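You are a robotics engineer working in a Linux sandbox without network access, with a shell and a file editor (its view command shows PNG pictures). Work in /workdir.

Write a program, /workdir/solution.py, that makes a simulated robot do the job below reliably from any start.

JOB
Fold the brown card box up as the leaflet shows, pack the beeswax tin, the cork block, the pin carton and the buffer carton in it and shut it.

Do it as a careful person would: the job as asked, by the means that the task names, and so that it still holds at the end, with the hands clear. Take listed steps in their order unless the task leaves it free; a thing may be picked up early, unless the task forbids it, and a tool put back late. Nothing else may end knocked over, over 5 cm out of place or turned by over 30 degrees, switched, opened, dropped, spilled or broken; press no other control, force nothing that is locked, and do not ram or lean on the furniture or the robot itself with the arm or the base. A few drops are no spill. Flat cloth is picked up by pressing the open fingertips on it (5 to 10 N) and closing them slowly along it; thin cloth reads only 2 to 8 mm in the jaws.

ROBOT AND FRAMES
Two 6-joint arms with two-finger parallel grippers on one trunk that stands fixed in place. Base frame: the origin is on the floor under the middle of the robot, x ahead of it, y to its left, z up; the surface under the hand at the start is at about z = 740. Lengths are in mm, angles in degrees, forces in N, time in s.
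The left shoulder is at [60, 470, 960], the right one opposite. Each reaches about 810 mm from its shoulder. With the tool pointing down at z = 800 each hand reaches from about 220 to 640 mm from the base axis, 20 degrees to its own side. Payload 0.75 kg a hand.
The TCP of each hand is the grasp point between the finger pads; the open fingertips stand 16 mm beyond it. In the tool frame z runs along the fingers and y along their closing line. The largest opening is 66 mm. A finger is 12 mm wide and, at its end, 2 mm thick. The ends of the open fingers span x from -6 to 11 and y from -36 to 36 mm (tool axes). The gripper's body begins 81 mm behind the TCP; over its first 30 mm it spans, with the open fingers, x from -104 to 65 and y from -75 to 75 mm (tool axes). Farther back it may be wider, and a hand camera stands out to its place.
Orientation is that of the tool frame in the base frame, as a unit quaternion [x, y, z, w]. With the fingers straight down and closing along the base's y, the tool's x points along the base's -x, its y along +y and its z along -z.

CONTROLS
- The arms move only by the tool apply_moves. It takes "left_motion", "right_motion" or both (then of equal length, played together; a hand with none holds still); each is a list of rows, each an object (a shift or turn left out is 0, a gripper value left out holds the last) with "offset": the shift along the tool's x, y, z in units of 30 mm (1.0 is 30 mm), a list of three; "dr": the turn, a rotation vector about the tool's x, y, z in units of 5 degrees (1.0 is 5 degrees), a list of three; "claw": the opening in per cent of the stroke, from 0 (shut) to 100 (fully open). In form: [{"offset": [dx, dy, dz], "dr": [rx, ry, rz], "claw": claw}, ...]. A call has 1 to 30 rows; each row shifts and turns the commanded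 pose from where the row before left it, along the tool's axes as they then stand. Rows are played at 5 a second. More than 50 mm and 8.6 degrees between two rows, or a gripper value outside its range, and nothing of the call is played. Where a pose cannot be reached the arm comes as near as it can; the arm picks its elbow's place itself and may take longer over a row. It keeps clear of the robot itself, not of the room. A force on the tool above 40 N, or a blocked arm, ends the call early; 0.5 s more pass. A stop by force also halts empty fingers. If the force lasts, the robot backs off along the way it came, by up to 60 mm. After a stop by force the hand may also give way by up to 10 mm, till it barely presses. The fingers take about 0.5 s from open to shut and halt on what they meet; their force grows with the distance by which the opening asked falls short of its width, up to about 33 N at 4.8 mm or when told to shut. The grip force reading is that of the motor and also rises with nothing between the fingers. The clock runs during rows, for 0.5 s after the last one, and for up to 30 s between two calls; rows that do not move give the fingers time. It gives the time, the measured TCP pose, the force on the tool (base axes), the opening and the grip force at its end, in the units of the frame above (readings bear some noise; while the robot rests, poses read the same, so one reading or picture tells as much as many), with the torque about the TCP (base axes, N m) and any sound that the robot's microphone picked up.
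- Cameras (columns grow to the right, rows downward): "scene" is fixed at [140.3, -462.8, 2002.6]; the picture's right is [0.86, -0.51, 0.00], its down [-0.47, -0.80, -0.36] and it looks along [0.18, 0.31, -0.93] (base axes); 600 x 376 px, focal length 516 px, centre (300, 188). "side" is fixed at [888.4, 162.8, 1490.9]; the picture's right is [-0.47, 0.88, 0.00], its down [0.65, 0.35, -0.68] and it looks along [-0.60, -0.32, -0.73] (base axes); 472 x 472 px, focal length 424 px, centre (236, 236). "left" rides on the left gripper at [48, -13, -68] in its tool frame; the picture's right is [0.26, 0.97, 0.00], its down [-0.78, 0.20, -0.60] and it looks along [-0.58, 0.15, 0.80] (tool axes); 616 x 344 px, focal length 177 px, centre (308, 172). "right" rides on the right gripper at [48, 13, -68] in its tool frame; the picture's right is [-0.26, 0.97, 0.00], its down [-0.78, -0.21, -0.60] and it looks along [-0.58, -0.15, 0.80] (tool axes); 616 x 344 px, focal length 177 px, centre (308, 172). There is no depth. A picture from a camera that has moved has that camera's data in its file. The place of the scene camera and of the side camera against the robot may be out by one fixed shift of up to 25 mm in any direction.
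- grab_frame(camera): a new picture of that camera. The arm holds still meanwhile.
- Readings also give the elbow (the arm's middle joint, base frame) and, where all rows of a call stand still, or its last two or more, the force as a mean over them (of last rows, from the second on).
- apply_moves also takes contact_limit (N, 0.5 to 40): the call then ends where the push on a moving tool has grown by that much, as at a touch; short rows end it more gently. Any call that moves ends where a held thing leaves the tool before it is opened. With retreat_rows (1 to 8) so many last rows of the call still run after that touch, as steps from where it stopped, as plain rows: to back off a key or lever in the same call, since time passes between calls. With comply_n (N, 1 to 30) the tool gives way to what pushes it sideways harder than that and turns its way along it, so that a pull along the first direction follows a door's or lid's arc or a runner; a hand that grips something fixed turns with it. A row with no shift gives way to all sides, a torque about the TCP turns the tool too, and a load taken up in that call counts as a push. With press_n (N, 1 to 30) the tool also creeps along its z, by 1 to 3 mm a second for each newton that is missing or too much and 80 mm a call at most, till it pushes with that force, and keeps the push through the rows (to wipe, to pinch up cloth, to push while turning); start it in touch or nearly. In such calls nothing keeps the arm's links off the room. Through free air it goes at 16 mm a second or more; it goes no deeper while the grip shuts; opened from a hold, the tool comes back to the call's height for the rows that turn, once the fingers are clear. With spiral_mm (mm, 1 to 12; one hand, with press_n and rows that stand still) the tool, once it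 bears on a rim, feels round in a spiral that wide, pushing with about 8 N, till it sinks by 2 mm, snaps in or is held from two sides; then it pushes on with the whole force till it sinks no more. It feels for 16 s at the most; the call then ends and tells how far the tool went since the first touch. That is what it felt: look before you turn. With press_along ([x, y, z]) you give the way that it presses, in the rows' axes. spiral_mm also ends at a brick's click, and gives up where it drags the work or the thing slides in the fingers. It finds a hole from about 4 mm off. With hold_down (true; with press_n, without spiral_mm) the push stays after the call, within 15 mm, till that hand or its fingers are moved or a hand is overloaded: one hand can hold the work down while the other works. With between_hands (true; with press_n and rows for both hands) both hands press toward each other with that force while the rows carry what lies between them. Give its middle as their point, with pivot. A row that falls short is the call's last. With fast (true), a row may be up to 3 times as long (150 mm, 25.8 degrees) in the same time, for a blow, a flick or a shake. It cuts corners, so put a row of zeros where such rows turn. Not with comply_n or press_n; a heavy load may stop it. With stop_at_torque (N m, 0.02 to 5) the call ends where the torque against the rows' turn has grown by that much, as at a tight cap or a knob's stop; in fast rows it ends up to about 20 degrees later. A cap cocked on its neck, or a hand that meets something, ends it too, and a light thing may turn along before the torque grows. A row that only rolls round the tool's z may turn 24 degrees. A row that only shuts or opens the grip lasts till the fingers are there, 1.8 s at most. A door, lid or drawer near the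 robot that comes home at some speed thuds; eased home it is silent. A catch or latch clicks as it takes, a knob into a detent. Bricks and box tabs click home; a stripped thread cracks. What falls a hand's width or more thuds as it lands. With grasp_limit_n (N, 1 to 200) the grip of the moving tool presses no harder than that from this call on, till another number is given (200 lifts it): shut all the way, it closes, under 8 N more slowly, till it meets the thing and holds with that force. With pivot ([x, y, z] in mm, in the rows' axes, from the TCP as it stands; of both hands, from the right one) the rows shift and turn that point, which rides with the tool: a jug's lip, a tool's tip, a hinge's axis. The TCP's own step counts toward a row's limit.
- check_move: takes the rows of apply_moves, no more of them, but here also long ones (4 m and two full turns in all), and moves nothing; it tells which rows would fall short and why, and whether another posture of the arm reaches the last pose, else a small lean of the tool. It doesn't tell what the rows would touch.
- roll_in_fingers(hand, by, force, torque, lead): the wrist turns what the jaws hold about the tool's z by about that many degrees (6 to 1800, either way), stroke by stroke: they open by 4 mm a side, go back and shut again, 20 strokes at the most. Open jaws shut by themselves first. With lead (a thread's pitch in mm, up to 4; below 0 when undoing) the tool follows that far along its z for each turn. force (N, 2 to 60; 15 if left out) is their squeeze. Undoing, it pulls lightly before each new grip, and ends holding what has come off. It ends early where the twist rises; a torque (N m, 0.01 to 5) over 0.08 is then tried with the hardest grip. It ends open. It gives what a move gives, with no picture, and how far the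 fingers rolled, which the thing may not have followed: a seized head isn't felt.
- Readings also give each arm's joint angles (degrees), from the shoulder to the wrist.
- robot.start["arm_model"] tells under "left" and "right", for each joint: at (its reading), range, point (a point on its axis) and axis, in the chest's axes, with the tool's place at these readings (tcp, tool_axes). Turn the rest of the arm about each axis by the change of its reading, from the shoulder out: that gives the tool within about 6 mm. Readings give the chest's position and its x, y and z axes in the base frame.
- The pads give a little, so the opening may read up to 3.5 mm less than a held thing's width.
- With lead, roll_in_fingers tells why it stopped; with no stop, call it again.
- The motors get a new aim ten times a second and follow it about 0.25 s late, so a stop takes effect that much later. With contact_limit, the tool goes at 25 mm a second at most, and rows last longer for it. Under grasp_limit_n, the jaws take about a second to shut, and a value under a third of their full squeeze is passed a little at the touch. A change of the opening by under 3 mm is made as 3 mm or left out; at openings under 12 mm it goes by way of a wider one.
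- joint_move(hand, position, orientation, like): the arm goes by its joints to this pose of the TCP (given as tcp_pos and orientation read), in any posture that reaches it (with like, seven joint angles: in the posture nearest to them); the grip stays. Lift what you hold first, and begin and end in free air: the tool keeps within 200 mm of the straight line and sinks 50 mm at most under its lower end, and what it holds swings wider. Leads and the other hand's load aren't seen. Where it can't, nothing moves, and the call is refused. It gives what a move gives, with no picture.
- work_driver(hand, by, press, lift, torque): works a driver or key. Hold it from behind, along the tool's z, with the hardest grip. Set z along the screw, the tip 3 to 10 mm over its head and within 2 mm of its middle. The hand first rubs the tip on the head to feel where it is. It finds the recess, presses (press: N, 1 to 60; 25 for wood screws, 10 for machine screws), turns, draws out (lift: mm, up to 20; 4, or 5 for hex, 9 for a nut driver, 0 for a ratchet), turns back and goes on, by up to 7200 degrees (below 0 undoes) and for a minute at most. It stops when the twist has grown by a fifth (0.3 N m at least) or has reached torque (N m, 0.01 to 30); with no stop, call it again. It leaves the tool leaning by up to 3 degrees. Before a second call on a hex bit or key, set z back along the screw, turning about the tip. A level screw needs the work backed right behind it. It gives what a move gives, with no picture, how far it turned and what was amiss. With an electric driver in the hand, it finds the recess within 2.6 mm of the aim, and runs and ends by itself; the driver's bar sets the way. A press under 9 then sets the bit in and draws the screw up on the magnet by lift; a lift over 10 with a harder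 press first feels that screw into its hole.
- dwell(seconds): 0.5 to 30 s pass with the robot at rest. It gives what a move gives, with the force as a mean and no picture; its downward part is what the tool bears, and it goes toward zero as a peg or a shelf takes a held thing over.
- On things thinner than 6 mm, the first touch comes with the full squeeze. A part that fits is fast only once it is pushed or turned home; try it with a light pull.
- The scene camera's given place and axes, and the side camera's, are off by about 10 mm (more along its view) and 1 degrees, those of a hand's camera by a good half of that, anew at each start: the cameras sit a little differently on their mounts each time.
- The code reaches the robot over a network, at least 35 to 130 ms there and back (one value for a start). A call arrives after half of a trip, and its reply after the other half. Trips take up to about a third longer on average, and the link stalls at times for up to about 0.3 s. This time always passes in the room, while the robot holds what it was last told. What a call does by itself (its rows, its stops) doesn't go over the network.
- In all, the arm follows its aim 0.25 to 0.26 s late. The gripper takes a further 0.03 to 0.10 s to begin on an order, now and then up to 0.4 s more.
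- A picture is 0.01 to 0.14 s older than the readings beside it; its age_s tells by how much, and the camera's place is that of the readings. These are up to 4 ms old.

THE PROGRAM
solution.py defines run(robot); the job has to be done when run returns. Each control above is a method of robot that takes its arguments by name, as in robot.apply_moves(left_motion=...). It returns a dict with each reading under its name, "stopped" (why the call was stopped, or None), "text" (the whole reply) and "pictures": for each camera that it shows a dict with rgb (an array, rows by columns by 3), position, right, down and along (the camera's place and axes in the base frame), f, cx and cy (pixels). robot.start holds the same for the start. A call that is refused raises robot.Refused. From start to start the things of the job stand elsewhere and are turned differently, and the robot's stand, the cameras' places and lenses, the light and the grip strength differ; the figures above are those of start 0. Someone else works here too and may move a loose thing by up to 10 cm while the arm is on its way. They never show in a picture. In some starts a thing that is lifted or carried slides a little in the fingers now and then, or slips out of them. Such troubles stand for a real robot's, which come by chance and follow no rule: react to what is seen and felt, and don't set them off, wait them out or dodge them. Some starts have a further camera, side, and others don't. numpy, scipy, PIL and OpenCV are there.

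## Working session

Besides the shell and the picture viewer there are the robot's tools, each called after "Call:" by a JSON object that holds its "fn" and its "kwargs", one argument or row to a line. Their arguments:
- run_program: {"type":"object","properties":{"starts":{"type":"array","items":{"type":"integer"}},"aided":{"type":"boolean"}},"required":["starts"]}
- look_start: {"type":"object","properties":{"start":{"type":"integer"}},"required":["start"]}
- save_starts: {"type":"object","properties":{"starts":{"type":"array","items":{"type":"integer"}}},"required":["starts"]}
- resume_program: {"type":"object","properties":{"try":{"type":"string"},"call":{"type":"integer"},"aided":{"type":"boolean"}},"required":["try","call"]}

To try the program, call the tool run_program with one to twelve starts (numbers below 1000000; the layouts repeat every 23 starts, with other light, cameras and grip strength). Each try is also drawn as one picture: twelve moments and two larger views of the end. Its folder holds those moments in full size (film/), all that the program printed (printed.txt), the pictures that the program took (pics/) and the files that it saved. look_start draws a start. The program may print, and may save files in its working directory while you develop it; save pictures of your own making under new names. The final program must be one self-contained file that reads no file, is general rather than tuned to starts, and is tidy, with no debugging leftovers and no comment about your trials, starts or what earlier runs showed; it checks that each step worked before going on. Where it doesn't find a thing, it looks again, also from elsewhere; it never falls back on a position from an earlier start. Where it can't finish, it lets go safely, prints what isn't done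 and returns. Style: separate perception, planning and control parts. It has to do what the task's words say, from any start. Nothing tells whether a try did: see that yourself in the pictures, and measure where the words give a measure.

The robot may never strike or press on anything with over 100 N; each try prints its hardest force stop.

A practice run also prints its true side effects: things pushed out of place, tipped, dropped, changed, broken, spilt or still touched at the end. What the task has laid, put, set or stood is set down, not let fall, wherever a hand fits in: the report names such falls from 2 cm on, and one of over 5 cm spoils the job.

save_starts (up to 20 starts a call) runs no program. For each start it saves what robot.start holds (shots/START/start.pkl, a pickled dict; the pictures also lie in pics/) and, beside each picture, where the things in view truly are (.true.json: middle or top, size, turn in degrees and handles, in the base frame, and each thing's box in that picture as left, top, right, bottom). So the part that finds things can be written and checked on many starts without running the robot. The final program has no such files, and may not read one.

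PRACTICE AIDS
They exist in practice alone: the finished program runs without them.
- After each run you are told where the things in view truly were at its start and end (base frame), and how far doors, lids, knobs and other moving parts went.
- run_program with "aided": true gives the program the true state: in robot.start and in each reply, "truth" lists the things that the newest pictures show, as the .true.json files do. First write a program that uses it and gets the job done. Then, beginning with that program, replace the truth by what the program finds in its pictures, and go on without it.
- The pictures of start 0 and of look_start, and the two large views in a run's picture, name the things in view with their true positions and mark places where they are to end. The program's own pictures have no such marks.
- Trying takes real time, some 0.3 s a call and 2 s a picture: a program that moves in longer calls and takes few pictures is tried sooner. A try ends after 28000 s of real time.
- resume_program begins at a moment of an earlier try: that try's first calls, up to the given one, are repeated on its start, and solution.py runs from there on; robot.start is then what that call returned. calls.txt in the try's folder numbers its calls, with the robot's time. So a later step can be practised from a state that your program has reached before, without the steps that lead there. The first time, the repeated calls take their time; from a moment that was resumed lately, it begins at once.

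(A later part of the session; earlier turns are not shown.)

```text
Done: fold the left wing in
Done: fold the right wing in
Stopped: the box cannot be made out.
Not done: set the box on its base; fold the flap; pack the beeswax tin; pack the cork block; pack the pin carton; pack the buffer carton; shut the lid

start 9202: the program ran to its end; ended at 1205 s after 442 calls; force stops 0; side effects: none; picture: runs/100_start9202/film.png
truly, at the start (base frame, mm): brown card box middle [389.0, 21.0, 741.0], turned -96.0 degrees; beeswax tin middle [581.0, 278.0, 758.0], turned -77.0 degrees; brown card box inside top [391.0, 20.0, 743.0], turned -96.0 degrees; cork block middle [500.0, 260.0, 758.0], turned -69.0 degrees; pin carton middle [426.0, -344.0, 758.0], turned 138.0 degrees; buffer carton middle [477.0, -278.0, 758.0], turned 149.0 degrees; brown card box right front ear middle [291.0, -98.0, 741.0], turned to -0.0 degrees (shut 90.0, open 0.0); brown card box right side middle [376.0, -107.0, 741.0], turned to 0.0 degrees (shut 90.0, open 0.0); brown card box left front ear middle [317.0, 157.0, 741.0], turned to -0.0 degrees (shut 90.0, open 0.0); brown card box right back ear middle [459.0, -115.0, 741.0], turned to 0.0 degrees (shut 90.0, open 0.0); brown card box left side middle [402.0, 148.0, 741.0], turned to 0.0 degrees (shut 90.0, open 0.0); brown card box front wall middle [307.0, 29.0, 741.0], turned to -0.0 degrees (shut 90.0, open 0.0); brown card box wall top middle [282.0, 32.0, 741.0], turned to -0.0 degrees (shut 90.0, open 0.0); brown card box inner wall middle [258.0, 34.0, 741.0], turned to -0.0 degrees (shut 90.0, open 0.0); brown card box left back ear middle [485.0, 139.0, 741.0], turned to 0.0 degrees (shut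 90.0, open 0.0); brown card box back wall middle [472.0, 12.0, 741.0], turned to -0.0 degrees (shut 90.0, open 0.0)
truly, at the end (base frame, mm): brown card box middle [350.0, -41.0, 741.0], turned -87.0 degrees; beeswax tin middle [350.0, 24.0, 752.0], turned -144.0 degrees; brown card box inside top [352.0, -41.0, 743.0], turned -87.0 degrees; cork block middle [334.0, -34.0, 752.0], turned -90.0 degrees; pin carton middle [385.0, -47.0, 752.0], turned -87.0 degrees; buffer carton middle [343.0, -105.0, 752.0], turned -88.0 degrees; brown card box right lid wing middle [361.0, -140.0, 766.0], turned to 98.1 degrees (shut 90.0, open 0.0); brown card box right side middle [356.0, -147.0, 763.0], turned to 89.7 degrees (shut 90.0, open 0.0); brown card box left lid wing middle [350.0, 59.0, 766.0], turned to 98.1 degrees (shut 90.0, open 0.0); brown card box left side middle [344.0, 65.0, 763.0], turned to 89.7 degrees (shut 90.0, open 0.0); brown card box left back ear middle [404.0, 44.0, 763.0], turned to 89.3 degrees (shut 90.0, open 0.0); brown card box right back ear middle [413.0, -120.0, 763.0], turned to 89.3 degrees (shut 90.0, open 0.0); brown card box left front ear middle [287.0, 35.0, 763.0], turned to 89.5 degrees (shut 90.0, open 0.0); brown card box lid middle [357.0, -41.0, 782.0], turned to 95.6 degrees (shut 90.0, open 0.0); brown card box wall top middle [291.0, -44.0, 785.0], turned to 86.8 degrees (shut 90.0, open 0.0); brown card box back wall middle [412.0, -38.0, 763.0], turned to 87.3 degrees (shut 90.0, open 0.0)
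truly, parts that move: brown card box right front ear turns from 90 (shut) to 0 (open) degrees: -0 at the start, -32.2 to 145.2 on the way, 89.5 at the end; brown card box right side turns from 90 (shut) to 0 (open) degrees: 0 at the start, 0 to 147.4 on the way, 89.7 at the end; brown card box left front ear turns from 90 (shut) to 0 (open) degrees: -0 at the start, -49.4 to 146.5 on the way, 89.5 at the end; brown card box right back ear turns from 90 (shut) to 0 (open) degrees: 0 at the start, -32.1 to 146.1 on the way, 89.3 at the end; brown card box left side turns from 90 (shut) to 0 (open) degrees: 0 at the start, 0 to 151.7 on the way, 89.7 at the end; brown card box front wall turns from 90 (shut) to 0 (open) degrees: -0 at the start, -0 to 90.7 on the way, 89.3 at the end; brown card box wall top turns from 90 (shut) to 0 (open) degrees: -0 at the start, -0 to 98 on the way, 86.8 at the end; brown card box inner wall turns from 90 (shut) to 0 (open) degrees: -0 at the start, -0 to 109.9 on the way, 92.3 at the end
Done: find the blank
Done: calibrate
Done: fold the left side up
Done: fold the right side up
Done: fold the left front ear in
Done: fold the right front ear in
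Done: fold the front wall up
Done: bend the wall top
Done: roll the inner wall in
Done: fold the left back ear in
Done: fold the right back ear in
Done: fold the back wall up
Done: fold the left wing in
Done: fold the right wing in
Done: set the box on its base
Done: fold the flap
Done: pack the beeswax tin
Done: pack the cork block
Done: pack the pin carton
Done: pack the buffer carton
Done: shut the lid
The box is folded, packed and shut.

start 23003: the program ran to its end; ended at 1201 s after 447 calls; force stops 0; side effects: none; picture: runs/100_start23003/film.png
truly, at the start (base frame, mm): brown card box middle [317.0, -69.0, 741.0], turned -106.0 degrees; beeswax tin middle [427.0, 209.0, 758.0], turned 106.0 degrees; brown card box inside top [319.0, -70.0, 743.0], turned -106.0 degrees; cork block middle [507.0, 232.0, 758.0], turned 114.0 degrees; pin carton middle [391.0, -324.0, 758.0], turned 23.0 degrees; buffer carton middle [430.0, -397.0, 758.0], turned 34.0 degrees; brown card box right back ear middle [362.0, -215.0, 741.0], turned to 0.0 degrees (shut 90.0, open 0.0); brown card box right side middle [282.0, -193.0, 741.0], turned to 0.0 degrees (shut 90.0, open 0.0); brown card box right lid wing middle [443.0, -227.0, 741.0], turned to 0.0 degrees (shut 90.0, open 0.0); brown card box back wall middle [397.0, -92.0, 741.0], turned to -0.0 degrees (shut 90.0, open 0.0); brown card box lid middle [472.0, -113.0, 741.0], turned to -0.0 degrees (shut 90.0, open 0.0); brown card box left front ear middle [269.0, 77.0, 741.0], turned to -0.0 degrees (shut 90.0, open 0.0); spare goods board middle [413.0, -366.0, 744.0], turned 28.0 degrees; brown card box right front ear middle [200.0, -169.0, 741.0], turned to -0.0 degrees (shut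 90.0, open 0.0); brown card box left side middle [352.0, 54.0, 741.0], turned to 0.0 degrees (shut 90.0, open 0.0); brown card box front wall middle [237.0, -47.0, 741.0], turned to -0.0 degrees (shut 90.0, open 0.0)
truly, at the end (base frame, mm): brown card box middle [343.0, -41.0, 741.0], turned -88.0 degrees; beeswax tin middle [345.0, 23.0, 752.0], turned 53.0 degrees; brown card box inside top [345.0, -41.0, 743.0], turned -88.0 degrees; cork block middle [326.0, -36.0, 752.0], turned 88.0 degrees; pin carton middle [377.0, -47.0, 752.0], turned 92.0 degrees; buffer carton middle [333.0, -103.0, 752.0], turned 91.0 degrees; brown card box right lid wing middle [351.0, -139.0, 766.0], turned to 101.3 degrees (shut 90.0, open 0.0); brown card box right side middle [346.0, -147.0, 763.0], turned to 89.7 degrees (shut 90.0, open 0.0); brown card box left lid wing middle [345.0, 59.0, 766.0], turned to 99.1 degrees (shut 90.0, open 0.0); brown card box left side middle [340.0, 66.0, 763.0], turned to 89.7 degrees (shut 90.0, open 0.0); brown card box left back ear middle [399.0, 43.0, 763.0], turned to 89.3 degrees (shut 90.0, open 0.0); brown card box right back ear middle [404.0, -121.0, 763.0], turned to 89.3 degrees (shut 90.0, open 0.0); brown card box right front ear middle [287.0, -122.0, 763.0], turned to 89.5 degrees (shut 90.0, open 0.0); brown card box left front ear middle [282.0, 37.0, 763.0], turned to 89.5 degrees (shut 90.0, open 0.0); brown card box lid middle [350.0, -40.0, 782.0], turned to 95.3 degrees (shut 90.0, open 0.0); brown card box wall top middle [284.0, -42.0, 785.0], turned to 82.7 degrees (shut 90.0, open 0.0)
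truly, parts that move: brown card box right back ear turns from 90 (shut) to 0 (open) degrees: 0 at the start, -30.1 to 145.8 on the way, 89.3 at the end; brown card box right side turns from 90 (shut) to 0 (open) degrees: 0 at the start, 0 to 147 on the way, 89.7 at the end; brown card box right lid wing turns from 90 (shut) to 0 (open) degrees: 0 at the start, 0 to 169.2 on the way, 101.3 at the end; brown card box back wall turns from 90 (shut) to 0 (open) degrees: -0 at the start, -0.1 to 91.8 on the way, 87.3 at the end; brown card box lid turns from 90 (shut) to 0 (open) degrees: -0 at the start, -0.7 to 95.3 on the way, 95.3 at the end; brown card box left front ear turns from 90 (shut) to 0 (open) degrees: -0 at the start, -33 to 146.1 on the way, 89.5 at the end; brown card box right front ear turns from 90 (shut) to 0 (open) degrees: -0 at the start, -30.1 to 146 on the way, 89.5 at the end; brown card box left side turns from 90 (shut) to 0 (open) degrees: 0 at the start, 0 to 147.6 on the way, 89.7 at the end
Done: find the blank
Done: calibrate
Done: fold the left side up
Done: fold the right side up
Done: fold the left front ear in
Done: fold the right front ear in
Done: fold the front wall up
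Done: bend the wall top
Done: roll the inner wall in
Done: fold the left back ear in
Done: fold the right back ear in
Done: fold the back wall up
Done: fold the left wing in
Done: fold the right wing in
Done: set the box on its base
Done: fold the flap
Done: pack the beeswax tin
Done: pack the cork block
Done: pack the pin carton
Done: pack the buffer carton
Done: shut the lid
The box is folded, packed and shut.

start 46004: the program ran to its end; ended at 1204 s after 437 calls; force stops 0; side effects: none; picture: runs/100_start46004/film.png
truly, at the start (base frame, mm): brown card box middle [364.0, -168.0, 741.0], turned -88.0 degrees; beeswax tin middle [420.0, 192.0, 758.0], turned -60.0 degrees; brown card box inside top [365.0, -168.0, 743.0], turned -88.0 degrees; cork block middle [348.0, 151.0, 758.0], turned -52.0 degrees; pin carton middle [507.0, -416.0, 758.0], turned 18.0 degrees; buffer carton middle [539.0, -493.0, 758.0], turned 29.0 degrees; brown card box left front ear middle [273.0, -44.0, 741.0], turned to -0.0 degrees (shut 90.0, open 0.0); brown card box left side middle [359.0, -40.0, 741.0], turned to 0.0 degrees (shut 90.0, open 0.0); brown card box right side middle [369.0, -296.0, 741.0], turned to 0.0 degrees (shut 90.0, open 0.0); brown card box right front ear middle [283.0, -299.0, 741.0], turned to -0.0 degrees (shut 90.0, open 0.0); brown card box right back ear middle [451.0, -293.0, 741.0], turned to 0.0 degrees (shut 90.0, open 0.0); brown card box left back ear middle [441.0, -37.0, 741.0], turned to 0.0 degrees (shut 90.0, open 0.0); finish goods board middle [379.0, 168.0, 744.0], turned -60.0 degrees; brown card box front wall middle [280.0, -172.0, 741.0], turned to -0.0 degrees (shut 90.0, open 0.0); brown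 card box wall top middle [256.0, -172.0, 741.0], turned to -0.0 degrees (shut 90.0, open 0.0); brown card box inner wall middle [231.0, -173.0, 741.0], turned to -0.0 degrees (shut 90.0, open 0.0)
truly, at the end (base frame, mm): brown card box middle [344.0, -102.0, 741.0], turned -87.0 degrees; beeswax tin middle [343.0, -35.0, 752.0], turned -140.0 degrees; brown card box inside top [346.0, -102.0, 743.0], turned -87.0 degrees; cork block middle [330.0, -96.0, 752.0], turned -89.0 degrees; pin carton middle [380.0, -108.0, 752.0], turned 93.0 degrees; buffer carton middle [333.0, -166.0, 752.0], turned 92.0 degrees; brown card box right lid wing middle [354.0, -201.0, 766.0], turned to 98.8 degrees (shut 90.0, open 0.0); brown card box right side middle [349.0, -209.0, 763.0], turned to 89.7 degrees (shut 90.0, open 0.0); brown card box left lid wing middle [345.0, -2.0, 766.0], turned to 95.6 degrees (shut 90.0, open 0.0); brown card box left side middle [339.0, 4.0, 763.0], turned to 89.7 degrees (shut 90.0, open 0.0); brown card box left back ear middle [399.0, -17.0, 763.0], turned to 89.3 degrees (shut 90.0, open 0.0); brown card box right back ear middle [406.0, -182.0, 763.0], turned to 89.3 degrees (shut 90.0, open 0.0); brown card box right front ear middle [290.0, -184.0, 763.0], turned to 89.5 degrees (shut 90.0, open 0.0); brown card box left front ear middle [282.0, -26.0, 763.0], turned to 89.5 degrees (shut 90.0, open 0.0); brown card box lid middle [351.0, -102.0, 782.0], turned to 95.6 degrees (shut 90.0, open 0.0); brown card box wall top middle [286.0, -105.0, 785.0], turned to 86.4 degrees (shut 90.0, open 0.0)
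truly, parts that move: brown card box left front ear turns from 90 (shut) to 0 (open) degrees: -0 at the start, -35.8 to 146.3 on the way, 89.5 at the end; brown card box left side turns from 90 (shut) to 0 (open) degrees: 0 at the start, 0 to 148.2 on the way, 89.7 at the end; brown card box right side turns from 90 (shut) to 0 (open) degrees: 0 at the start, 0 to 149.9 on the way, 89.7 at the end; brown card box right front ear turns from 90 (shut) to 0 (open) degrees: -0 at the start, -42.7 to 145.9 on the way, 89.5 at the end; brown card box right back ear turns from 90 (shut) to 0 (open) degrees: 0 at the start, -42.7 to 144.2 on the way, 89.3 at the end; brown card box left back ear turns from 90 (shut) to 0 (open) degrees: 0 at the start, -35.8 to 148 on the way, 89.3 at the end; brown card box front wall turns from 90 (shut) to 0 (open) degrees: -0 at the start, -0 to 90.7 on the way, 89.3 at the end; brown card box wall top turns from 90 (shut) to 0 (open) degrees: -0 at the start, -0 to 98.5 on the way, 86.4 at the end
Done: find the blank
Done: calibrate
Done: fold the left side up
Done: fold the right side up
Done: fold the left front ear in
Done: fold the right front ear in
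Done: fold the front wall up
Done: bend the wall top
Done: roll the inner wall in
Done: fold the left back ear in
Done: fold the right back ear in
Done: fold the back wall up
Done: fold the left wing in
Done: fold the right wing in
Done: set the box on its base
Done: fold the flap
Interrupted: stopped in row 7 (left hand): the force on the tool changed by as much as was asked; the commanded pose now lies on the row's line, as far along as the tool got
Done: pack the beeswax tin
Done: pack the cork block
Done: pack the pin carton
Done: pack the buffer carton
Done: shut the lid
The box is folded, packed and shut.

start 230005: the program ran to its end; ended at 1211 s after 440 calls; force stops 0; side effects: none; picture: runs/100_start230005/film.png
truly, at the start (base frame, mm): brown card box middle [261.0, -46.0, 741.0], turned -99.0 degrees; beeswax tin middle [409.0, 264.0, 758.0], turned -3.0 degrees; brown card box inside top [263.0, -46.0, 743.0], turned -99.0 degrees; cork block middle [404.0, 181.0, 758.0], turned 5.0 degrees; pin carton middle [439.0, -376.0, 758.0], turned -120.0 degrees; buffer carton middle [364.0, -340.0, 758.0], turned -109.0 degrees; brown card box left back ear middle [363.0, 67.0, 741.0], turned to 0.0 degrees (shut 90.0, open 0.0); brown card box left side middle [281.0, 80.0, 741.0], turned to 0.0 degrees (shut 90.0, open 0.0); brown card box left lid wing middle [441.0, 44.0, 741.0], turned to 0.0 degrees (shut 90.0, open 0.0); brown card box back wall middle [343.0, -59.0, 741.0], turned to -0.0 degrees (shut 90.0, open 0.0); brown card box lid middle [420.0, -72.0, 741.0], turned to -0.0 degrees (shut 90.0, open 0.0); spare goods board middle [396.0, -355.0, 744.0], turned -115.0 degrees; brown card box left front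 ear middle [197.0, 94.0, 741.0], turned to -0.0 degrees (shut 90.0, open 0.0); finish goods board middle [407.0, 216.0, 744.0], turned -3.0 degrees; brown card box front wall middle [179.0, -33.0, 741.0], turned to -0.0 degrees (shut 90.0, open 0.0); brown card box right lid wing middle [404.0, -188.0, 741.0], turned to 0.0 degrees (shut 90.0, open 0.0)
truly, at the end (base frame, mm): brown card box middle [342.0, -39.0, 741.0], turned -88.0 degrees; beeswax tin middle [344.0, 26.0, 752.0], turned -92.0 degrees; brown card box inside top [343.0, -39.0, 743.0], turned -88.0 degrees; cork block middle [325.0, -34.0, 752.0], turned -86.0 degrees; pin carton middle [377.0, -43.0, 752.0], turned -88.0 degrees; buffer carton middle [332.0, -99.0, 752.0], turned -89.0 degrees; brown card box right lid wing middle [350.0, -139.0, 766.0], turned to 98.0 degrees (shut 90.0, open 0.0); brown card box right side middle [346.0, -146.0, 763.0], turned to 89.6 degrees (shut 90.0, open 0.0); brown card box left lid wing middle [343.0, 60.0, 766.0], turned to 98.4 degrees (shut 90.0, open 0.0); brown card box left side middle [338.0, 67.0, 763.0], turned to 89.6 degrees (shut 90.0, open 0.0); brown card box left back ear middle [397.0, 45.0, 763.0], turned to 89.3 degrees (shut 90.0, open 0.0); brown card box right back ear middle [403.0, -119.0, 763.0], turned to 89.3 degrees (shut 90.0, open 0.0); brown card box right front ear middle [286.0, -121.0, 763.0], turned to 89.5 degrees (shut 90.0, open 0.0); brown card box left front ear middle [280.0, 38.0, 763.0], turned to 89.5 degrees (shut 90.0, open 0.0); brown card box lid middle [349.0, -39.0, 782.0], turned to 95.1 degrees (shut 90.0, open 0.0); brown card box wall top middle [283.0, -42.0, 785.0], turned to 88.7 degrees (shut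 90.0, open 0.0)
truly, parts that move: brown card box left back ear turns from 90 (shut) to 0 (open) degrees: 0 at the start, -38.4 to 146.8 on the way, 89.3 at the end; brown card box left side turns from 90 (shut) to 0 (open) degrees: 0 at the start, 0 to 148.9 on the way, 89.6 at the end; brown card box left lid wing turns from 90 (shut) to 0 (open) degrees: 0 at the start, 0 to 165.2 on the way, 98.4 at the end; brown card box back wall turns from 90 (shut) to 0 (open) degrees: -0 at the start, -0.2 to 91.6 on the way, 87.3 at the end; brown card box lid turns from 90 (shut) to 0 (open) degrees: -0 at the start, -0.8 to 95.1 on the way, 95.1 at the end; brown card box left front ear turns from 90 (shut) to 0 (open) degrees: -0 at the start, -38.5 to 146.1 on the way, 89.5 at the end; brown card box front wall turns from 90 (shut) to 0 (open) degrees: -0 at the start, -0 to 90.7 on the way, 89.3 at the end; brown card box right lid wing turns from 90 (shut) to 0 (open) degrees: 0 at the start, 0 to 164.5 on the way, 98 at the end
Done: find the blank
Done: calibrate
Done: fold the left side up
Done: fold the right side up
Done: fold the left front ear in
Done: fold the right front ear in
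Done: fold the front wall up
Done: bend the wall top
Done: roll the inner wall in
Done: fold the left back ear in
Done: fold the right back ear in
Done: fold the back wall up
Done: fold the left wing in
Done: fold the right wing in
Done: set the box on its base
Done: fold the flap
Done: pack the beeswax tin
Done: pack the cork block
Done: pack the pin carton
Done: pack the buffer carton
Done: shut the lid
The box is folded, packed and shut.

start 460006: the program ran to its end; ended at 1243 s after 483 calls; force stops 1, the hardest at 40 N; side effects: none; picture: runs/100_start460006/film.png
truly, at the start (base frame, mm): brown card box middle [269.0, -83.0, 741.0], turned -101.0 degrees; beeswax tin middle [417.0, 142.0, 758.0], turned -144.0 degrees; brown card box inside top [271.0, -84.0, 743.0], turned -101.0 degrees; cork block middle [368.0, 209.0, 758.0], turned -136.0 degrees; pin carton middle [347.0, -349.0, 758.0], turned -49.0 degrees; buffer carton middle [290.0, -409.0, 758.0], turned -38.0 degrees; brown card box left back ear middle [374.0, 27.0, 741.0], turned to 0.0 degrees (shut 90.0, open 0.0); brown card box left side middle [293.0, 43.0, 741.0], turned to 0.0 degrees (shut 90.0, open 0.0); brown card box right lid wing middle [408.0, -229.0, 741.0], turned to 0.0 degrees (shut 90.0, open 0.0); brown card box left lid wing middle [452.0, 2.0, 741.0], turned to 0.0 degrees (shut 90.0, open 0.0); finish goods board middle [389.0, 181.0, 744.0], turned -144.0 degrees; brown card box left front ear middle [209.0, 58.0, 741.0], turned to -0.0 degrees (shut 90.0, open 0.0); brown card box back wall middle [351.0, -99.0, 741.0], turned to -0.0 degrees (shut 90.0, open 0.0); brown card box right back ear middle [327.0, -224.0, 741.0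], turned to 0.0 degrees (shut 90.0, open 0.0); spare goods board middle [314.0, -384.0, 744.0], turned -44.0 degrees; brown card box lid middle [428.0, -113.0, 741.0], turned to -0.0 degrees (shut 90.0, open 0.0)
truly, at the end (base frame, mm): brown card box middle [358.0, -75.0, 741.0], turned -88.0 degrees; beeswax tin middle [357.0, -10.0, 752.0], turned 171.0 degrees; brown card box inside top [360.0, -75.0, 743.0], turned -88.0 degrees; cork block middle [336.0, -71.0, 761.0], turned -91.0 degrees; pin carton middle [392.0, -84.0, 752.0], turned 93.0 degrees; buffer carton middle [347.0, -139.0, 752.0], turned 92.0 degrees; brown card box right lid wing middle [367.0, -175.0, 766.0], turned to 97.8 degrees (shut 90.0, open 0.0); brown card box right side middle [363.0, -182.0, 763.0], turned to 89.6 degrees (shut 90.0, open 0.0); brown card box left lid wing middle [359.0, 24.0, 766.0], turned to 98.2 degrees (shut 90.0, open 0.0); brown card box left side middle [353.0, 31.0, 763.0], turned to 89.6 degrees (shut 90.0, open 0.0); brown card box right back ear middle [420.0, -155.0, 763.0], turned to 89.3 degrees (shut 90.0, open 0.0); brown card box left back ear middle [413.0, 9.0, 763.0], turned to 89.3 degrees (shut 90.0, open 0.0); brown card box right front ear middle [303.0, -157.0, 763.0], turned to 89.5 degrees (shut 90.0, open 0.0); brown card box left front ear middle [296.0, 1.0, 763.0], turned to 89.5 degrees (shut 90.0, open 0.0); brown card box lid middle [365.0, -75.0, 782.0], turned to 95.2 degrees (shut 90.0, open 0.0); brown card box wall top middle [300.0, -78.0, 785.0], turned to 84.6 degrees (shut 90.0, open 0.0)
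truly, parts that move: brown card box left back ear turns from 90 (shut) to 0 (open) degrees: 0 at the start, -31.6 to 140.3 on the way, 89.3 at the end; brown card box left side turns from 90 (shut) to 0 (open) degrees: 0 at the start, 0 to 147.3 on the way, 89.6 at the end; brown card box right lid wing turns from 90 (shut) to 0 (open) degrees: 0 at the start, 0 to 164.2 on the way, 97.8 at the end; brown card box left lid wing turns from 90 (shut) to 0 (open) degrees: 0 at the start, 0 to 164.9 on the way, 98.2 at the end; brown card box left front ear turns from 90 (shut) to 0 (open) degrees: -0 at the start, -31.6 to 145.8 on the way, 89.5 at the end; brown card box back wall turns from 90 (shut) to 0 (open) degrees: -0 at the start, -2.1 to 91.7 on the way, 87.3 at the end; brown card box right back ear turns from 90 (shut) to 0 (open) degrees: 0 at the start, -36.8 to 146.4 on the way, 89.3 at the end; brown card box lid turns from 90 (shut) to 0 (open) degrees: -0 at the start, -0.8 to 95.3 on the way, 95.2 at the end
Done: find the blank
Interrupted: stopped in row 3 (right hand): the force on the tool passed its limit at 40 N (the readings are from after the stop); the commanded pose is now the measured one
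Done: calibrate
Done: fold the left side up
Done: fold the right side up
Done: fold the left front ear in
Done: fold the right front ear in
Done: fold the front wall up
Done: bend the wall top
Done: roll the inner wall in
Done: fold the left back ear in
Done: fold the right back ear in
Done: fold the back wall up
Done: fold the left wing in
Done: fold the right wing in
Done: set the box on its base
Done: fold the flap
Done: pack the beeswax tin
Interrupted: stopped in row 26 (left hand): the held thing left the tool; the commanded pose is now the measured one
Done: pack the cork block
Done: pack the pin carton
Done: pack the buffer carton
Done: shut the lid
The box is folded, packed and shut.

start 690008: the program ran to its end; ended at 1182 s after 424 calls; force stops 0; side effects: none; picture: runs/100_start690008/film.png
truly, at the start (base frame, mm): brown card box middle [290.0, 7.0, 741.0], turned -103.0 degrees; beeswax tin middle [427.0, 248.0, 758.0], turned -124.0 degrees; brown card box inside top [292.0, 6.0, 743.0], turned -103.0 degrees; cork block middle [358.0, 295.0, 758.0], turned -116.0 degrees; pin carton middle [461.0, -275.0, 758.0], turned -110.0 degrees; buffer carton middle [381.0, -253.0, 758.0], turned -99.0 degrees; brown card box right back ear middle [341.0, -137.0, 741.0], turned to 0.0 degrees (shut 90.0, open 0.0); brown card box right lid wing middle [423.0, -145.0, 741.0], turned to 0.0 degrees (shut 90.0, open 0.0); spare goods board middle [415.0, -263.0, 744.0], turned -105.0 degrees; brown card box left side middle [319.0, 132.0, 741.0], turned to 0.0 degrees (shut 90.0, open 0.0); brown card box left back ear middle [400.0, 112.0, 741.0], turned to 0.0 degrees (shut 90.0, open 0.0); brown card box right side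 middle [261.0, -118.0, 741.0], turned to 0.0 degrees (shut 90.0, open 0.0); brown card box left front ear middle [236.0, 151.0, 741.0], turned to -0.0 degrees (shut 90.0, open 0.0); brown card box back wall middle [371.0, -12.0, 741.0], turned to -0.0 degrees (shut 90.0, open 0.0); brown card box lid middle [447.0, -30.0, 741.0], turned to -0.0 degrees (shut 90.0, open 0.0); brown card box left lid wing middle [477.0, 84.0, 741.0], turned to 0.0 degrees (shut 90.0, open 0.0)
truly, at the end (base frame, mm): brown card box middle [345.0, -10.0, 741.0], turned -89.0 degrees; beeswax tin middle [348.0, 56.0, 752.0], turned 147.0 degrees; brown card box inside top [347.0, -10.0, 743.0], turned -89.0 degrees; cork block middle [329.0, 0.0, 752.0], turned -96.0 degrees; pin carton middle [380.0, -16.0, 752.0], turned -90.0 degrees; buffer carton middle [334.0, -71.0, 752.0], turned -90.0 degrees; brown card box right lid wing middle [351.0, -110.0, 766.0], turned to 98.8 degrees (shut 90.0, open 0.0); brown card box right side middle [346.0, -117.0, 763.0], turned to 89.7 degrees (shut 90.0, open 0.0); brown card box left lid wing middle [349.0, 88.0, 766.0], turned to 101.6 degrees (shut 90.0, open 0.0); brown card box left side middle [344.0, 96.0, 763.0], turned to 89.7 degrees (shut 90.0, open 0.0); brown card box left back ear middle [403.0, 72.0, 763.0], turned to 89.3 degrees (shut 90.0, open 0.0); brown card box left front ear middle [286.0, 68.0, 763.0], turned to 89.5 degrees (shut 90.0, open 0.0); brown card box lid middle [352.0, -10.0, 782.0], turned to 95.4 degrees (shut 90.0, open 0.0); spare goods board middle [415.0, -262.0, 744.0], turned -105.0 degrees; brown card box wall top middle [286.0, -11.0, 785.0], turned to 84.2 degrees (shut 90.0, open 0.0); brown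 card box back wall middle [408.0, -10.0, 763.0], turned to 87.3 degrees (shut 90.0, open 0.0)
truly, parts that move: brown card box right back ear turns from 90 (shut) to 0 (open) degrees: 0 at the start, -26.3 to 145.4 on the way, 89.3 at the end; brown card box right lid wing turns from 90 (shut) to 0 (open) degrees: 0 at the start, 0 to 165.7 on the way, 98.8 at the end; brown card box left side turns from 90 (shut) to 0 (open) degrees: 0 at the start, 0 to 149.4 on the way, 89.7 at the end; brown card box left back ear turns from 90 (shut) to 0 (open) degrees: 0 at the start, -40.8 to 142.4 on the way, 89.3 at the end; brown card box right side turns from 90 (shut) to 0 (open) degrees: 0 at the start, 0 to 145.4 on the way, 89.7 at the end; brown card box left front ear turns from 90 (shut) to 0 (open) degrees: -0 at the start, -40.8 to 145.2 on the way, 89.5 at the end; brown card box back wall turns from 90 (shut) to 0 (open) degrees: -0 at the start, -0.2 to 91.8 on the way, 87.3 at the end; brown card box lid turns from 90 (shut) to 0 (open) degrees: -0 at the start, -0.7 to 95.4 on the way, 95.4 at the end
Done: find the blank
Done: calibrate
Done: fold the left side up
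Done: fold the right side up
Done: fold the left front ear in
Done: fold the right front ear in
Done: fold the front wall up
Done: bend the wall top
Done: roll the inner wall in
Done: fold the left back ear in
Done: fold the right back ear in
Done: fold the back wall up
Done: fold the left wing in
Done: fold the right wing in
Done: set the box on its base
Done: fold the flap
Done: pack the beeswax tin
Done: pack the cork block
Done: pack the pin carton
Done: pack the buffer carton
Done: shut the lid
The box is folded, packed and shut.

start 920009: the program ran to its end; ended at 1182 s after 440 calls; force stops 0; side effects: none; picture: runs/100_start920009/film.png
truly, at the start (base frame, mm): brown card box middle [337.0, -117.0, 741.0], turned -81.0 degrees; beeswax tin middle [430.0, 264.0, 758.0], turned 15.0 degrees; brown card box inside top [338.0, -117.0, 743.0], turned -81.0 degrees; cork block middle [452.0, 184.0, 758.0], turned 23.0 degrees; pin carton middle [533.0, -396.0, 758.0], turned -109.0 degrees; buffer carton middle [452.0, -377.0, 758.0], turned -98.0 degrees; brown card box right side middle [357.0, -244.0, 741.0], turned to 0.0 degrees (shut 90.0, open 0.0); brown card box right back ear middle [439.0, -230.0, 741.0], turned to 0.0 degrees (shut 90.0, open 0.0); brown card box right front ear middle [273.0, -258.0, 741.0], turned to -0.0 degrees (shut 90.0, open 0.0); brown card box left side middle [316.0, 9.0, 741.0], turned to 0.0 degrees (shut 90.0, open 0.0); brown card box left back ear middle [398.0, 22.0, 741.0], turned to 0.0 degrees (shut 90.0, open 0.0); spare goods board middle [486.0, -385.0, 744.0], turned -104.0 degrees; brown card box right lid wing middle [517.0, -207.0, 741.0], turned to 0.0 degrees (shut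 90.0, open 0.0); brown card box left front ear middle [232.0, -5.0, 741.0], turned to -0.0 degrees (shut 90.0, open 0.0); brown card box left lid wing middle [480.0, 25.0, 741.0], turned to 0.0 degrees (shut 90.0, open 0.0); brown card box front wall middle [255.0, -131.0, 741.0], turned to -0.0 degrees (shut 90.0, open 0.0)
truly, at the end (base frame, mm): brown card box middle [344.0, -50.0, 741.0], turned -89.0 degrees; beeswax tin middle [346.0, 16.0, 752.0], turned -76.0 degrees; brown card box inside top [345.0, -50.0, 743.0], turned -89.0 degrees; cork block middle [329.0, -42.0, 752.0], turned -91.0 degrees; pin carton middle [379.0, -56.0, 752.0], turned -89.0 degrees; buffer carton middle [332.0, -114.0, 752.0], turned -89.0 degrees; brown card box right lid wing middle [350.0, -149.0, 766.0], turned to 98.4 degrees (shut 90.0, open 0.0); brown card box right side middle [345.0, -157.0, 763.0], turned to 89.7 degrees (shut 90.0, open 0.0); brown card box left lid wing middle [347.0, 50.0, 766.0], turned to 98.9 degrees (shut 90.0, open 0.0); brown card box left side middle [342.0, 57.0, 763.0], turned to 89.7 degrees (shut 90.0, open 0.0); brown card box right back ear middle [403.0, -131.0, 763.0], turned to 89.4 degrees (shut 90.0, open 0.0); brown card box left back ear middle [401.0, 33.0, 763.0], turned to 89.4 degrees (shut 90.0, open 0.0); brown card box right front ear middle [286.0, -130.0, 763.0], turned to 89.5 degrees (shut 90.0, open 0.0); brown card box left front ear middle [284.0, 29.0, 763.0], turned to 89.5 degrees (shut 90.0, open 0.0); brown card box lid middle [351.0, -50.0, 782.0], turned to 95.3 degrees (shut 90.0, open 0.0); brown card box wall top middle [285.0, -51.0, 785.0], turned to 82.9 degrees (shut 90.0, open 0.0)
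truly, parts that move: brown card box right side turns from 90 (shut) to 0 (open) degrees: 0 at the start, 0 to 147 on the way, 89.7 at the end; brown card box right back ear turns from 90 (shut) to 0 (open) degrees: 0 at the start, -30.1 to 145.5 on the way, 89.4 at the end; brown card box right front ear turns from 90 (shut) to 0 (open) degrees: -0 at the start, -30.2 to 145.4 on the way, 89.5 at the end; brown card box left side turns from 90 (shut) to 0 (open) degrees: 0 at the start, 0 to 146.6 on the way, 89.7 at the end; brown card box left back ear turns from 90 (shut) to 0 (open) degrees: 0 at the start, -28.2 to 146.1 on the way, 89.4 at the end; brown card box right lid wing turns from 90 (shut) to 0 (open) degrees: 0 at the start, 0 to 165.3 on the way, 98.4 at the end; brown card box left front ear turns from 90 (shut) to 0 (open) degrees: -0 at the start, -28.3 to 145.6 on the way, 89.5 at the end; brown card box left lid wing turns from 90 (shut) to 0 (open) degrees: 0 at the start, 0 to 166.1 on the way, 98.9 at the end
Done: find the blank
Done: calibrate
Done: fold the left side up
Done: fold the right side up
Done: fold the left front ear in
Done: fold the right front ear in
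Done: fold the front wall up
Done: bend the wall top
Done: roll the inner wall in
Done: fold the left back ear in
Done: fold the right back ear in
Done: fold the back wall up
Done: fold the left wing in
Done: fold the right wing in
Done: set the box on its base
Done: fold the flap
Done: pack the beeswax tin
Done: pack the cork block
Done: pack the pin carton
Done: pack the buffer carton
Done: shut the lid
The box is folded, packed and shut.
```

View /workdir/runs/100_start68/film.png

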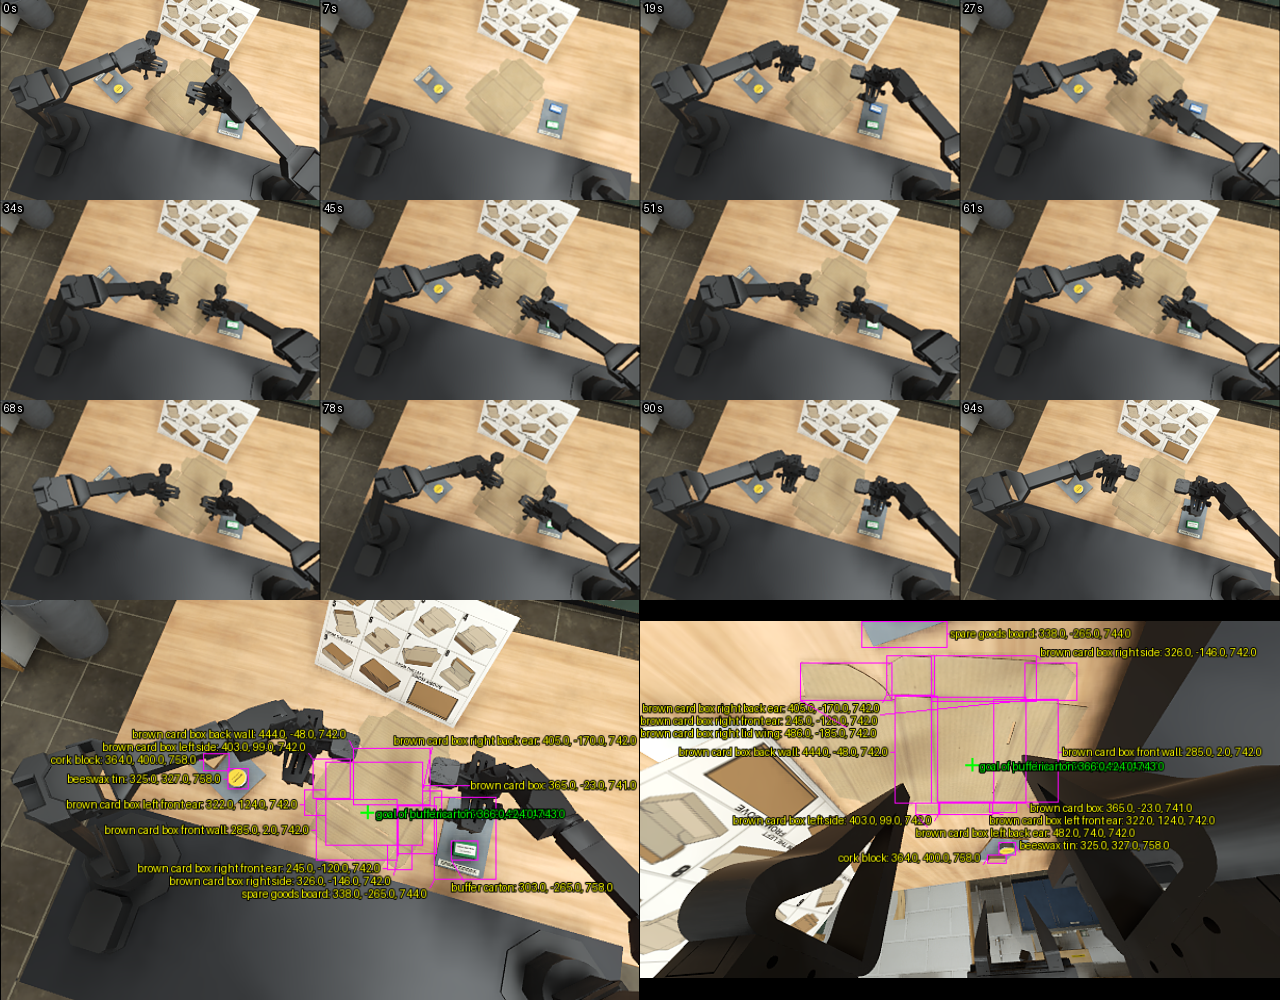

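```bash
cd /workdir; cat src/p4_plan.py; sed -n 1,110p src/p5_fold.py
```

```text
from p3_control import *

# ----------------------------------------------------------------------------
# Planning: poses and places. A place is an x, a y and a heading on the table.
# ----------------------------------------------------------------------------

USUAL_SITE = vec(340, -40, 0)


def tool(lean_x, lean_y, closing):
    """Tool axes for fingers that point down, but by some degrees toward +X and +Y."""
    z = unit([np.tan(np.radians(lean_x)), np.tan(np.radians(lean_y)), -1])
    y = unit(closing - z * (z @ closing))
    return np.column_stack([np.cross(y, z), y, z])


def goal_at(place, point, rot, gap=0.0, force=(0, 0, 0), finger=None):
    """A goal given in the frame of a place. With finger, the tip on that side is at the point."""
    frame, point = turn(EZ, place[2]), np.array(point, float)
    if finger is not None:
        point -= np.sign(rot[:, 1] @ finger) * gap / 2 * rot[:, 1]
    return Goal(vec(place[0], place[1], TABLE) + frame @ point, frame @ rot, gap, frame @ np.array(force, float))


def ray(degrees, level=EX):
    """The direction that is so many degrees up from a level one."""
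    return cosd(degrees) * level + sind(degrees) * EZ


def sweep(start, end, step):
    """Values after the start, up to the end, at most a step apart."""
    return np.linspace(start, end, int(abs(end - start) / step) + 2)[1:]


def both(function):
    return {hand: function(hand) for hand in HANDS}


class Room:
    """Where the flat blank can lie without touching anything else on the table."""

    def __init__(self, obstacles):
        self.tree = cKDTree(np.vstack([obstacles[:, :2], [(2000, 0)]]))
        self.outline = np.vstack([np.linspace(start, end, 6) for _, start, end, _ in CUTS])
        self.finger_spots = np.array([(0, 163), (0, -163), (77, 152), (77, -152)])

    def clearance(self, place, points):
        return self.tree.query(points @ turn(EZ, place[2])[:2, :2].T + place[:2])[0].min()

    def site(self):
        """The place for the work: within easy reach, and with room for the fingers."""
        def cost(place):
            tight = max(14 - self.clearance(place, self.outline), 0)
            cramped = max(14 - self.clearance(place, self.finger_spots), 0)
            return tight ** 2 + cramped ** 2 + np.sum(((place - USUAL_SITE) / vec(3, 20, 2)) ** 2)
        return min(map(np.array, itertools.product(range(328, 341, 3), range(-130, 31, 5), range(-6, 7, 2))), key=cost)

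    def way(self, start, end):
        """Places to slide the blank through."""
        def through(middle):
            return np.vstack([np.linspace(start, middle, 5)[1:], np.linspace(middle, end, 5)[1:]])

        def cost(detour):
            places = through((start + end) / 2 + detour)
            return (sum(max(12 - self.clearance(place, self.outline), 0) ** 2 for place in places)
                    + np.sum((detour / vec(20, 20, 8)) ** 2))
        detours = map(np.array, itertools.product((-20, 0, 20), (-30, -15, 0, 15, 30), (-8, 0, 8)))
        return through((start + end) / 2 + min(detours, key=cost))


# ----------------------------------------------------------------------------
# Planning: looking
# ----------------------------------------------------------------------------

SEARCH_SPOTS = (420, 290), (370, 160), (360, 420), (520, 330), (480, 170)   # views that cover a hand's side


class Lookout:
    """Takes the hands where they see well, and keeps the belief up to date."""

    def __init__(self, rig):
        self.rig = rig
        self.belief = first_belief()
        self.seen = set()       # items whose places are known
        self.handled = set()    # items that the fingers have been at
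        self.last_places = {}   # x and y near which items have been
        self.expect()

    @property
    def place(self):
        return self.belief["box"]

    def angle(self, crease):
        return self.belief[crease][0]

    def accept(self, fit):
        self.belief = fit.belief
        for hand in HANDS:
            self.rig[hand].calibrate(np.radians(self.belief[hand + " joints"]))

    def park(self):
        """Take both arms out of the scene camera's view."""
        self.rig.travel(both(lambda h: Goal(vec(260, SIGN[h] * 680, 1000),
                                            turn(EZ, SIGN[h] * 35) @ tool(0, 0, EY), STROKE)), within=30)

    def hover(self):
        """Take both hands to where their cameras see the whole box."""
        x = self.place[0] + (120 if self.belief.root == "lid" else 20)
        middle = (np.clip(x, 320, 440), np.clip(self.place[1], -130, 30), 0)
        self.rig.travel(both(lambda h: goal_at(middle, (0, SIGN[h] * 140, 175),
                                               tool(0, -15 * SIGN[h], SIGN[h] * EX), STROKE)))
        for hand in HANDS:
            if self.rig[hand].adrift:
                self.rig.anchor(hand)

    def hand_shots(self):
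        return [self.rig.shot(hand) for hand in HANDS]

    def expecting(self, outcome, drift):
        """The belief after an outcome: a place, a root panel or angles of creases."""
        belief = self.belief.shifted()
        belief.loosen("box", drift)
        for name in CREASES:
            belief.loosen(name, drift[2] * (0.35 if self.angle(name) < 8 else 1.5))
        for name, value in outcome.items():
            if name == "root":
                belief.root = value
            else:
                belief.set(name, value, drift if name == "box" else min(3 + abs(value) / 6, 7))
        if belief.latched:
            for name, value in LATCHED.items():
                belief.set(name, value, 1.0)
        return belief

    def expect(self, *outcomes, unsure=(), drift=(4, 4, 2)):
        """Note the outcomes that the next moves may have, and creases that may end at any angle."""
        self.outlook = list(outcomes) or [{}], unsure, vec(*drift)

    def glance(self, *outcomes, drift=(1, 1, 0.5)):
        """Make sure, from where the hands are, that the box has stayed in its place."""
        priors = [self.expecting(outcome, drift) for outcome in outcomes or [{}]]
        fit = best_fit(priors, self.hand_shots(), ["box"], tries=100, reach=20 + 5 * drift[0])
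        if fit.match.support()[0] < GOOD_FIT - 0.05 * bool(outcomes):
            if not outcomes:
                self.expect()
            raise Failed("the box is not where it was")
        self.accept(fit)

    def survey(self, troubled=False):
        """Find the box again, and with it what has come of the last moves."""
        outcomes, unsure, drift = self.outlook
        if troubled:
            outcomes, drift = [outcome for outcome in outcomes if outcome] + [{}], 2 * drift
        priors = [self.expecting(outcome, drift) for outcome in outcomes]
        self.belief = priors[0]
        self.hover()
        shots = self.hand_shots()
        fit = best_fit(priors, shots, ["box"])
        if fit.match.support()[0] < GOOD_FIT:
            fit = self.search(priors, shots)
        for crease in unsure:
            found = {name: fit.belief[name] for name in ("box", *CREASES)} | {"root": fit.belief.root}
            angles = [found[crease], *range(0, 121, 20)]
            fit = best_fit([self.expecting(found | {crease: a}, drift) for a in angles], shots, ["box"], tries=100)
        self.accept(fit)
        self.expect()

    def search(self, priors, shots):
        """Look for the box far round where it was expected."""
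        def widely(shots):
            return max((find_box(prior, shots, prior["box"], (100, 100, 24)) for prior in priors),
                       key=lambda fit: fit.worth)
        fit = widely(shots)
        if fit.match.support()[0] < GOOD_FIT:
            self.park()
            self.belief = widely([self.rig.shot("scene")]).belief
            self.hover()
            fit = fit_edges(self.expecting({}, (6, 6, 2)), self.hand_shots(), ["box"])
        if fit.match.support()[0] < GOOD_FIT - 0.04:
            raise Failed("the box cannot be made out")
        return fit

    def first_look(self):
        """Find the blank and what stands round it, and where each camera sees its fingertips."""
        self.park()
        scene = self.rig.shot("scene")
        self.accept(find_box(self.belief, [scene], (330, -70, 0), (100, 100, 36)))
        self.hover()
        shots = self.hand_shots()
        self.mind_fingers(shots)
        self.accept(fit_edges(self.expecting({}, (1, 1, 0.5)), shots, ["box"], tries=1500))
        self.scene = scene

    def mind_fingers(self, shots):
        for shot in shots:
            self.belief.measure(shot.finger_corners, shot.find_finger_corners(self.belief), 2.0)

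    def calibrate(self):
        """Look at the blank in the postures of the work, to learn the arms' true angles."""
        middle = (USUAL_SITE[0], np.clip(self.place[1], -55, 55), 0)
        for x, lean_x, lean_y in ((0, 0, 12), (-15, -40, 0), (30, 35, 0)):
            self.rig.travel(both(lambda h: goal_at(middle, (x, SIGN[h] * 115, 75),
                                                   tool(lean_x, -SIGN[h] * lean_y, EY), STROKE)))
            shots = self.hand_shots()
            if lean_x <= 0:
                self.mind_fingers(shots)
            fit = fit_edges(self.belief, shots, ["box"], tries=1000)
            if fit.match.support()[0] >= GOOD_FIT:
                self.accept(fit)

    def spot(self, name, centre=None, half=None):
        """From where its hand is, look for an item in a range of x and y, or else where it was last seen."""
        shot = self.rig.shot(ITEMS[name].hand)
        fit = (find_item(self.belief, shot, name, centre, half, name in self.handled) if half else
               fit_item(self.belief, shot, name, [self.belief[name]]))
        self.seen.discard(name)
        if fit:
            self.accept(fit)
            self.seen.add(name)
            self.last_places[name] = self.belief[name][:2]

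    def locate(self, name):
        """Look for an item from one place after another, unless its place is known."""
        hand, last = ITEMS[name].hand, self.last_places.get(name)
        ranges = [((x, SIGN[hand] * y), (190, 260)) for x, y in SEARCH_SPOTS]
        ranges += [(self.place[:2] + (0, SIGN[hand] * y), (75, 99)) for y in (40, 200)]
        if last is not None:
            ranges[:0] = [(last, (75, 75))]
            ranges[2:2] = [(last + shift, (99, 99)) for shift in ((0, 60), (0, -60))]
        for (x, y), half in ranges:
            if name not in self.seen:
                back, height = (90, 220) if max(half) > 100 else (45, 170)
                goal = goal_at((max(x - back, 265), y, 0), (0, 0, height), tool(15, 0, EY), STROKE)
                self.rig.travel({hand: goal}, within=30)
                self.spot(name, vec(x, y), half)
        if name not in self.seen:
            raise Failed(f"the {name} cannot be found")

    def confirm(self, name, place, held=False):
        """Whether an item shows about at a place over the box. It may have slid along or down between the fingers."""
        doubts = 4, 5, 0.1 if ITEMS[name].round else 4, 3 if held else 1.5
        box = self.expecting({}, (2, 2, 1))
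        priors = [box.having(name, place - (0, along, 0, down), doubts)
                  for along in (0, 13, -13) for down in {0, 9 * held}]
        fit = best_fit(priors, [self.rig.shot(ITEMS[name].hand)], ["box", name], tries=200, reach=24)
        if fit.match.support(list(PANELS))[0] < GOOD_FIT - 0.07:
            raise Failed("the box is not where it was")
        shows = fit.match.support([name])[0] > GOOD_FIT - 0.05
        if shows:
            self.accept(fit)
        return shows
from p4_plan import *

# ----------------------------------------------------------------------------
# Planning: moves that the steps share
# ----------------------------------------------------------------------------

SETTING_TIME = 30       # that a fold is held, so that the card takes a set
LEADING, HELPING = "right", "left"


def table(x, points):
    """The values of a table of rows (x, values...) at x."""
    xs, *columns = zip(*points)
    values = [np.interp(x, xs, column) for column in columns]
    return values if len(values) > 1 else values[0]


class Worker:
    """Moves in the frame of the box."""

    def __init__(self, rig, eyes):
        self.rig, self.eyes, self.angle = rig, eyes, eyes.angle

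    def goal(self, *args, **options):
        return goal_at(self.eyes.place, *args, **options)

    def along(self, *vector):
        return turn(EZ, self.eyes.place[2]) @ np.ravel(vector)

    def lift(self, *hands, height=90):
        """Stop pushing and go straight up."""
        goals = {hand: self.rig[hand].goal.pushing(0) for hand in hands}
        self.rig.move({h: [g, g.moved(max(TABLE + height - g.tip[2], 0) * EZ)] for h, g in goals.items()})

    def approach(self, goals):
        """Take hands to places above the box, and look at it once more from there."""
        self.rig.travel(goals)
        self.eyes.glance()

    def hold_down(self, hand, x, y, newtons, meanwhile, lean=0, splay=22, height=CARD):
        """Press the box on the table with shut fingertips, while the other hand gets ready."""
        def spot(z):
            return self.goal((x, SIGN[hand] * y, height + z), tool(lean, -splay * SIGN[hand], EY))
        self.approach({hand: spot(85), OTHER[hand]: meanwhile})
        self.rig.place({hand: spot(8)}, within=4)
        self.rig.move({hand: [spot(0), spot(0).pushing(-newtons * EZ)]}, step=4)

    def pinch(self, goals, gap, above):
        """Come down on upright card from a place above it and shut the fingers on it."""
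        self.rig.place({hand: goal.opened(gap).moved(above) for hand, goal in goals.items()})
        self.rig.move({hand: goal.opened(gap) for hand, goal in goals.items()}, step=15)
        self.take_hold(goals)

    def take_hold(self, paths, width=CARD, **options):
        self.rig.move(paths, rest=3, **options)
        if not all(max(width - 5, 0.8) < self.rig[hand].gap < width + 2.5 for hand in paths):
            raise Failed("the fingers have not got their hold")
        for hand in paths:
            self.rig[hand].trail = [self.rig[hand].goal]

    def let_go(self, hands, gap, away):
        for hand in hands:
            self.rig[hand].trail = []
        goals = {hand: self.rig[hand].goal.pushing(0).opened(gap) for hand in hands}
        self.rig.move({hand: [goal, goal, goal, goal.moved(away)] for hand, goal in goals.items()})

    def get_clear(self):
        """After trouble: take what is held back the way it came, let go, and draw the hands out."""
        rig = self.rig
        trails = {hand: [goal.pushing(0) for goal in reversed(rig[hand].trail)] for hand in HANDS
                  if rig[hand].trail and rig[hand].gap > 0.8}
        with suppress(Failed):
            if trails:
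                rig.move(trails, swing=4)
        for hand in sorted(HANDS, key=lambda h: -rig[h].tip[2]):
            arm = rig[hand]
            gap = min(arm.gap + 14, STROKE) if arm.gap > 0.8 else 0
            with suppress(Failed):
                self.let_go([hand], gap, -np.clip(TABLE + 140 - arm.tip[2], 0, 55) * arm.rot[:, 2])
            with suppress(Failed):
                self.lift(hand, height=150)


# ----------------------------------------------------------------------------
# Planning: folding
# ----------------------------------------------------------------------------

FRONT_HINGE, BACK_HINGE = PANELS["front wall"].hinge, PANELS["back wall"].hinge
SIDE_Y = PANELS["left side"].hinge[1]
WALL, LID, FLAP = 43.2, 112.8, 35.0     # lengths from crease to crease or edge


def on_inner_wall(angles, radius, off):
    """A point off the outer face of the inner wall, and the way into that face."""
    rot, shift = panel_frames(dict(zip(("front wall", "wall top", "inner wall"), angles)))["inner wall"]
    return rot @ vec(PANELS["inner wall"].hinge[0] - radius, SIGN[LEADING] * 40, -off) + shift, rot @ EZ


class Folder(Worker):

    def slide(self, way, newtons):
        """Press on the flat blank with shut fingers and slide it through some places."""
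        self.eyes.expect({"box": way[-1]}, {}, drift=(7, 7, 3))
        x, y = np.clip(355 - self.eyes.place[0], -20, 80), 88 if self.angle("left side") < 10 else 66

        def spot(hand, place):
            return goal_at(place, (x, SIGN[hand] * y, CARD), tool(0, -18 * SIGN[hand], EY))

        def path(hand):
            spots = [spot(hand, place) for place in (self.eyes.place, *way)]
```

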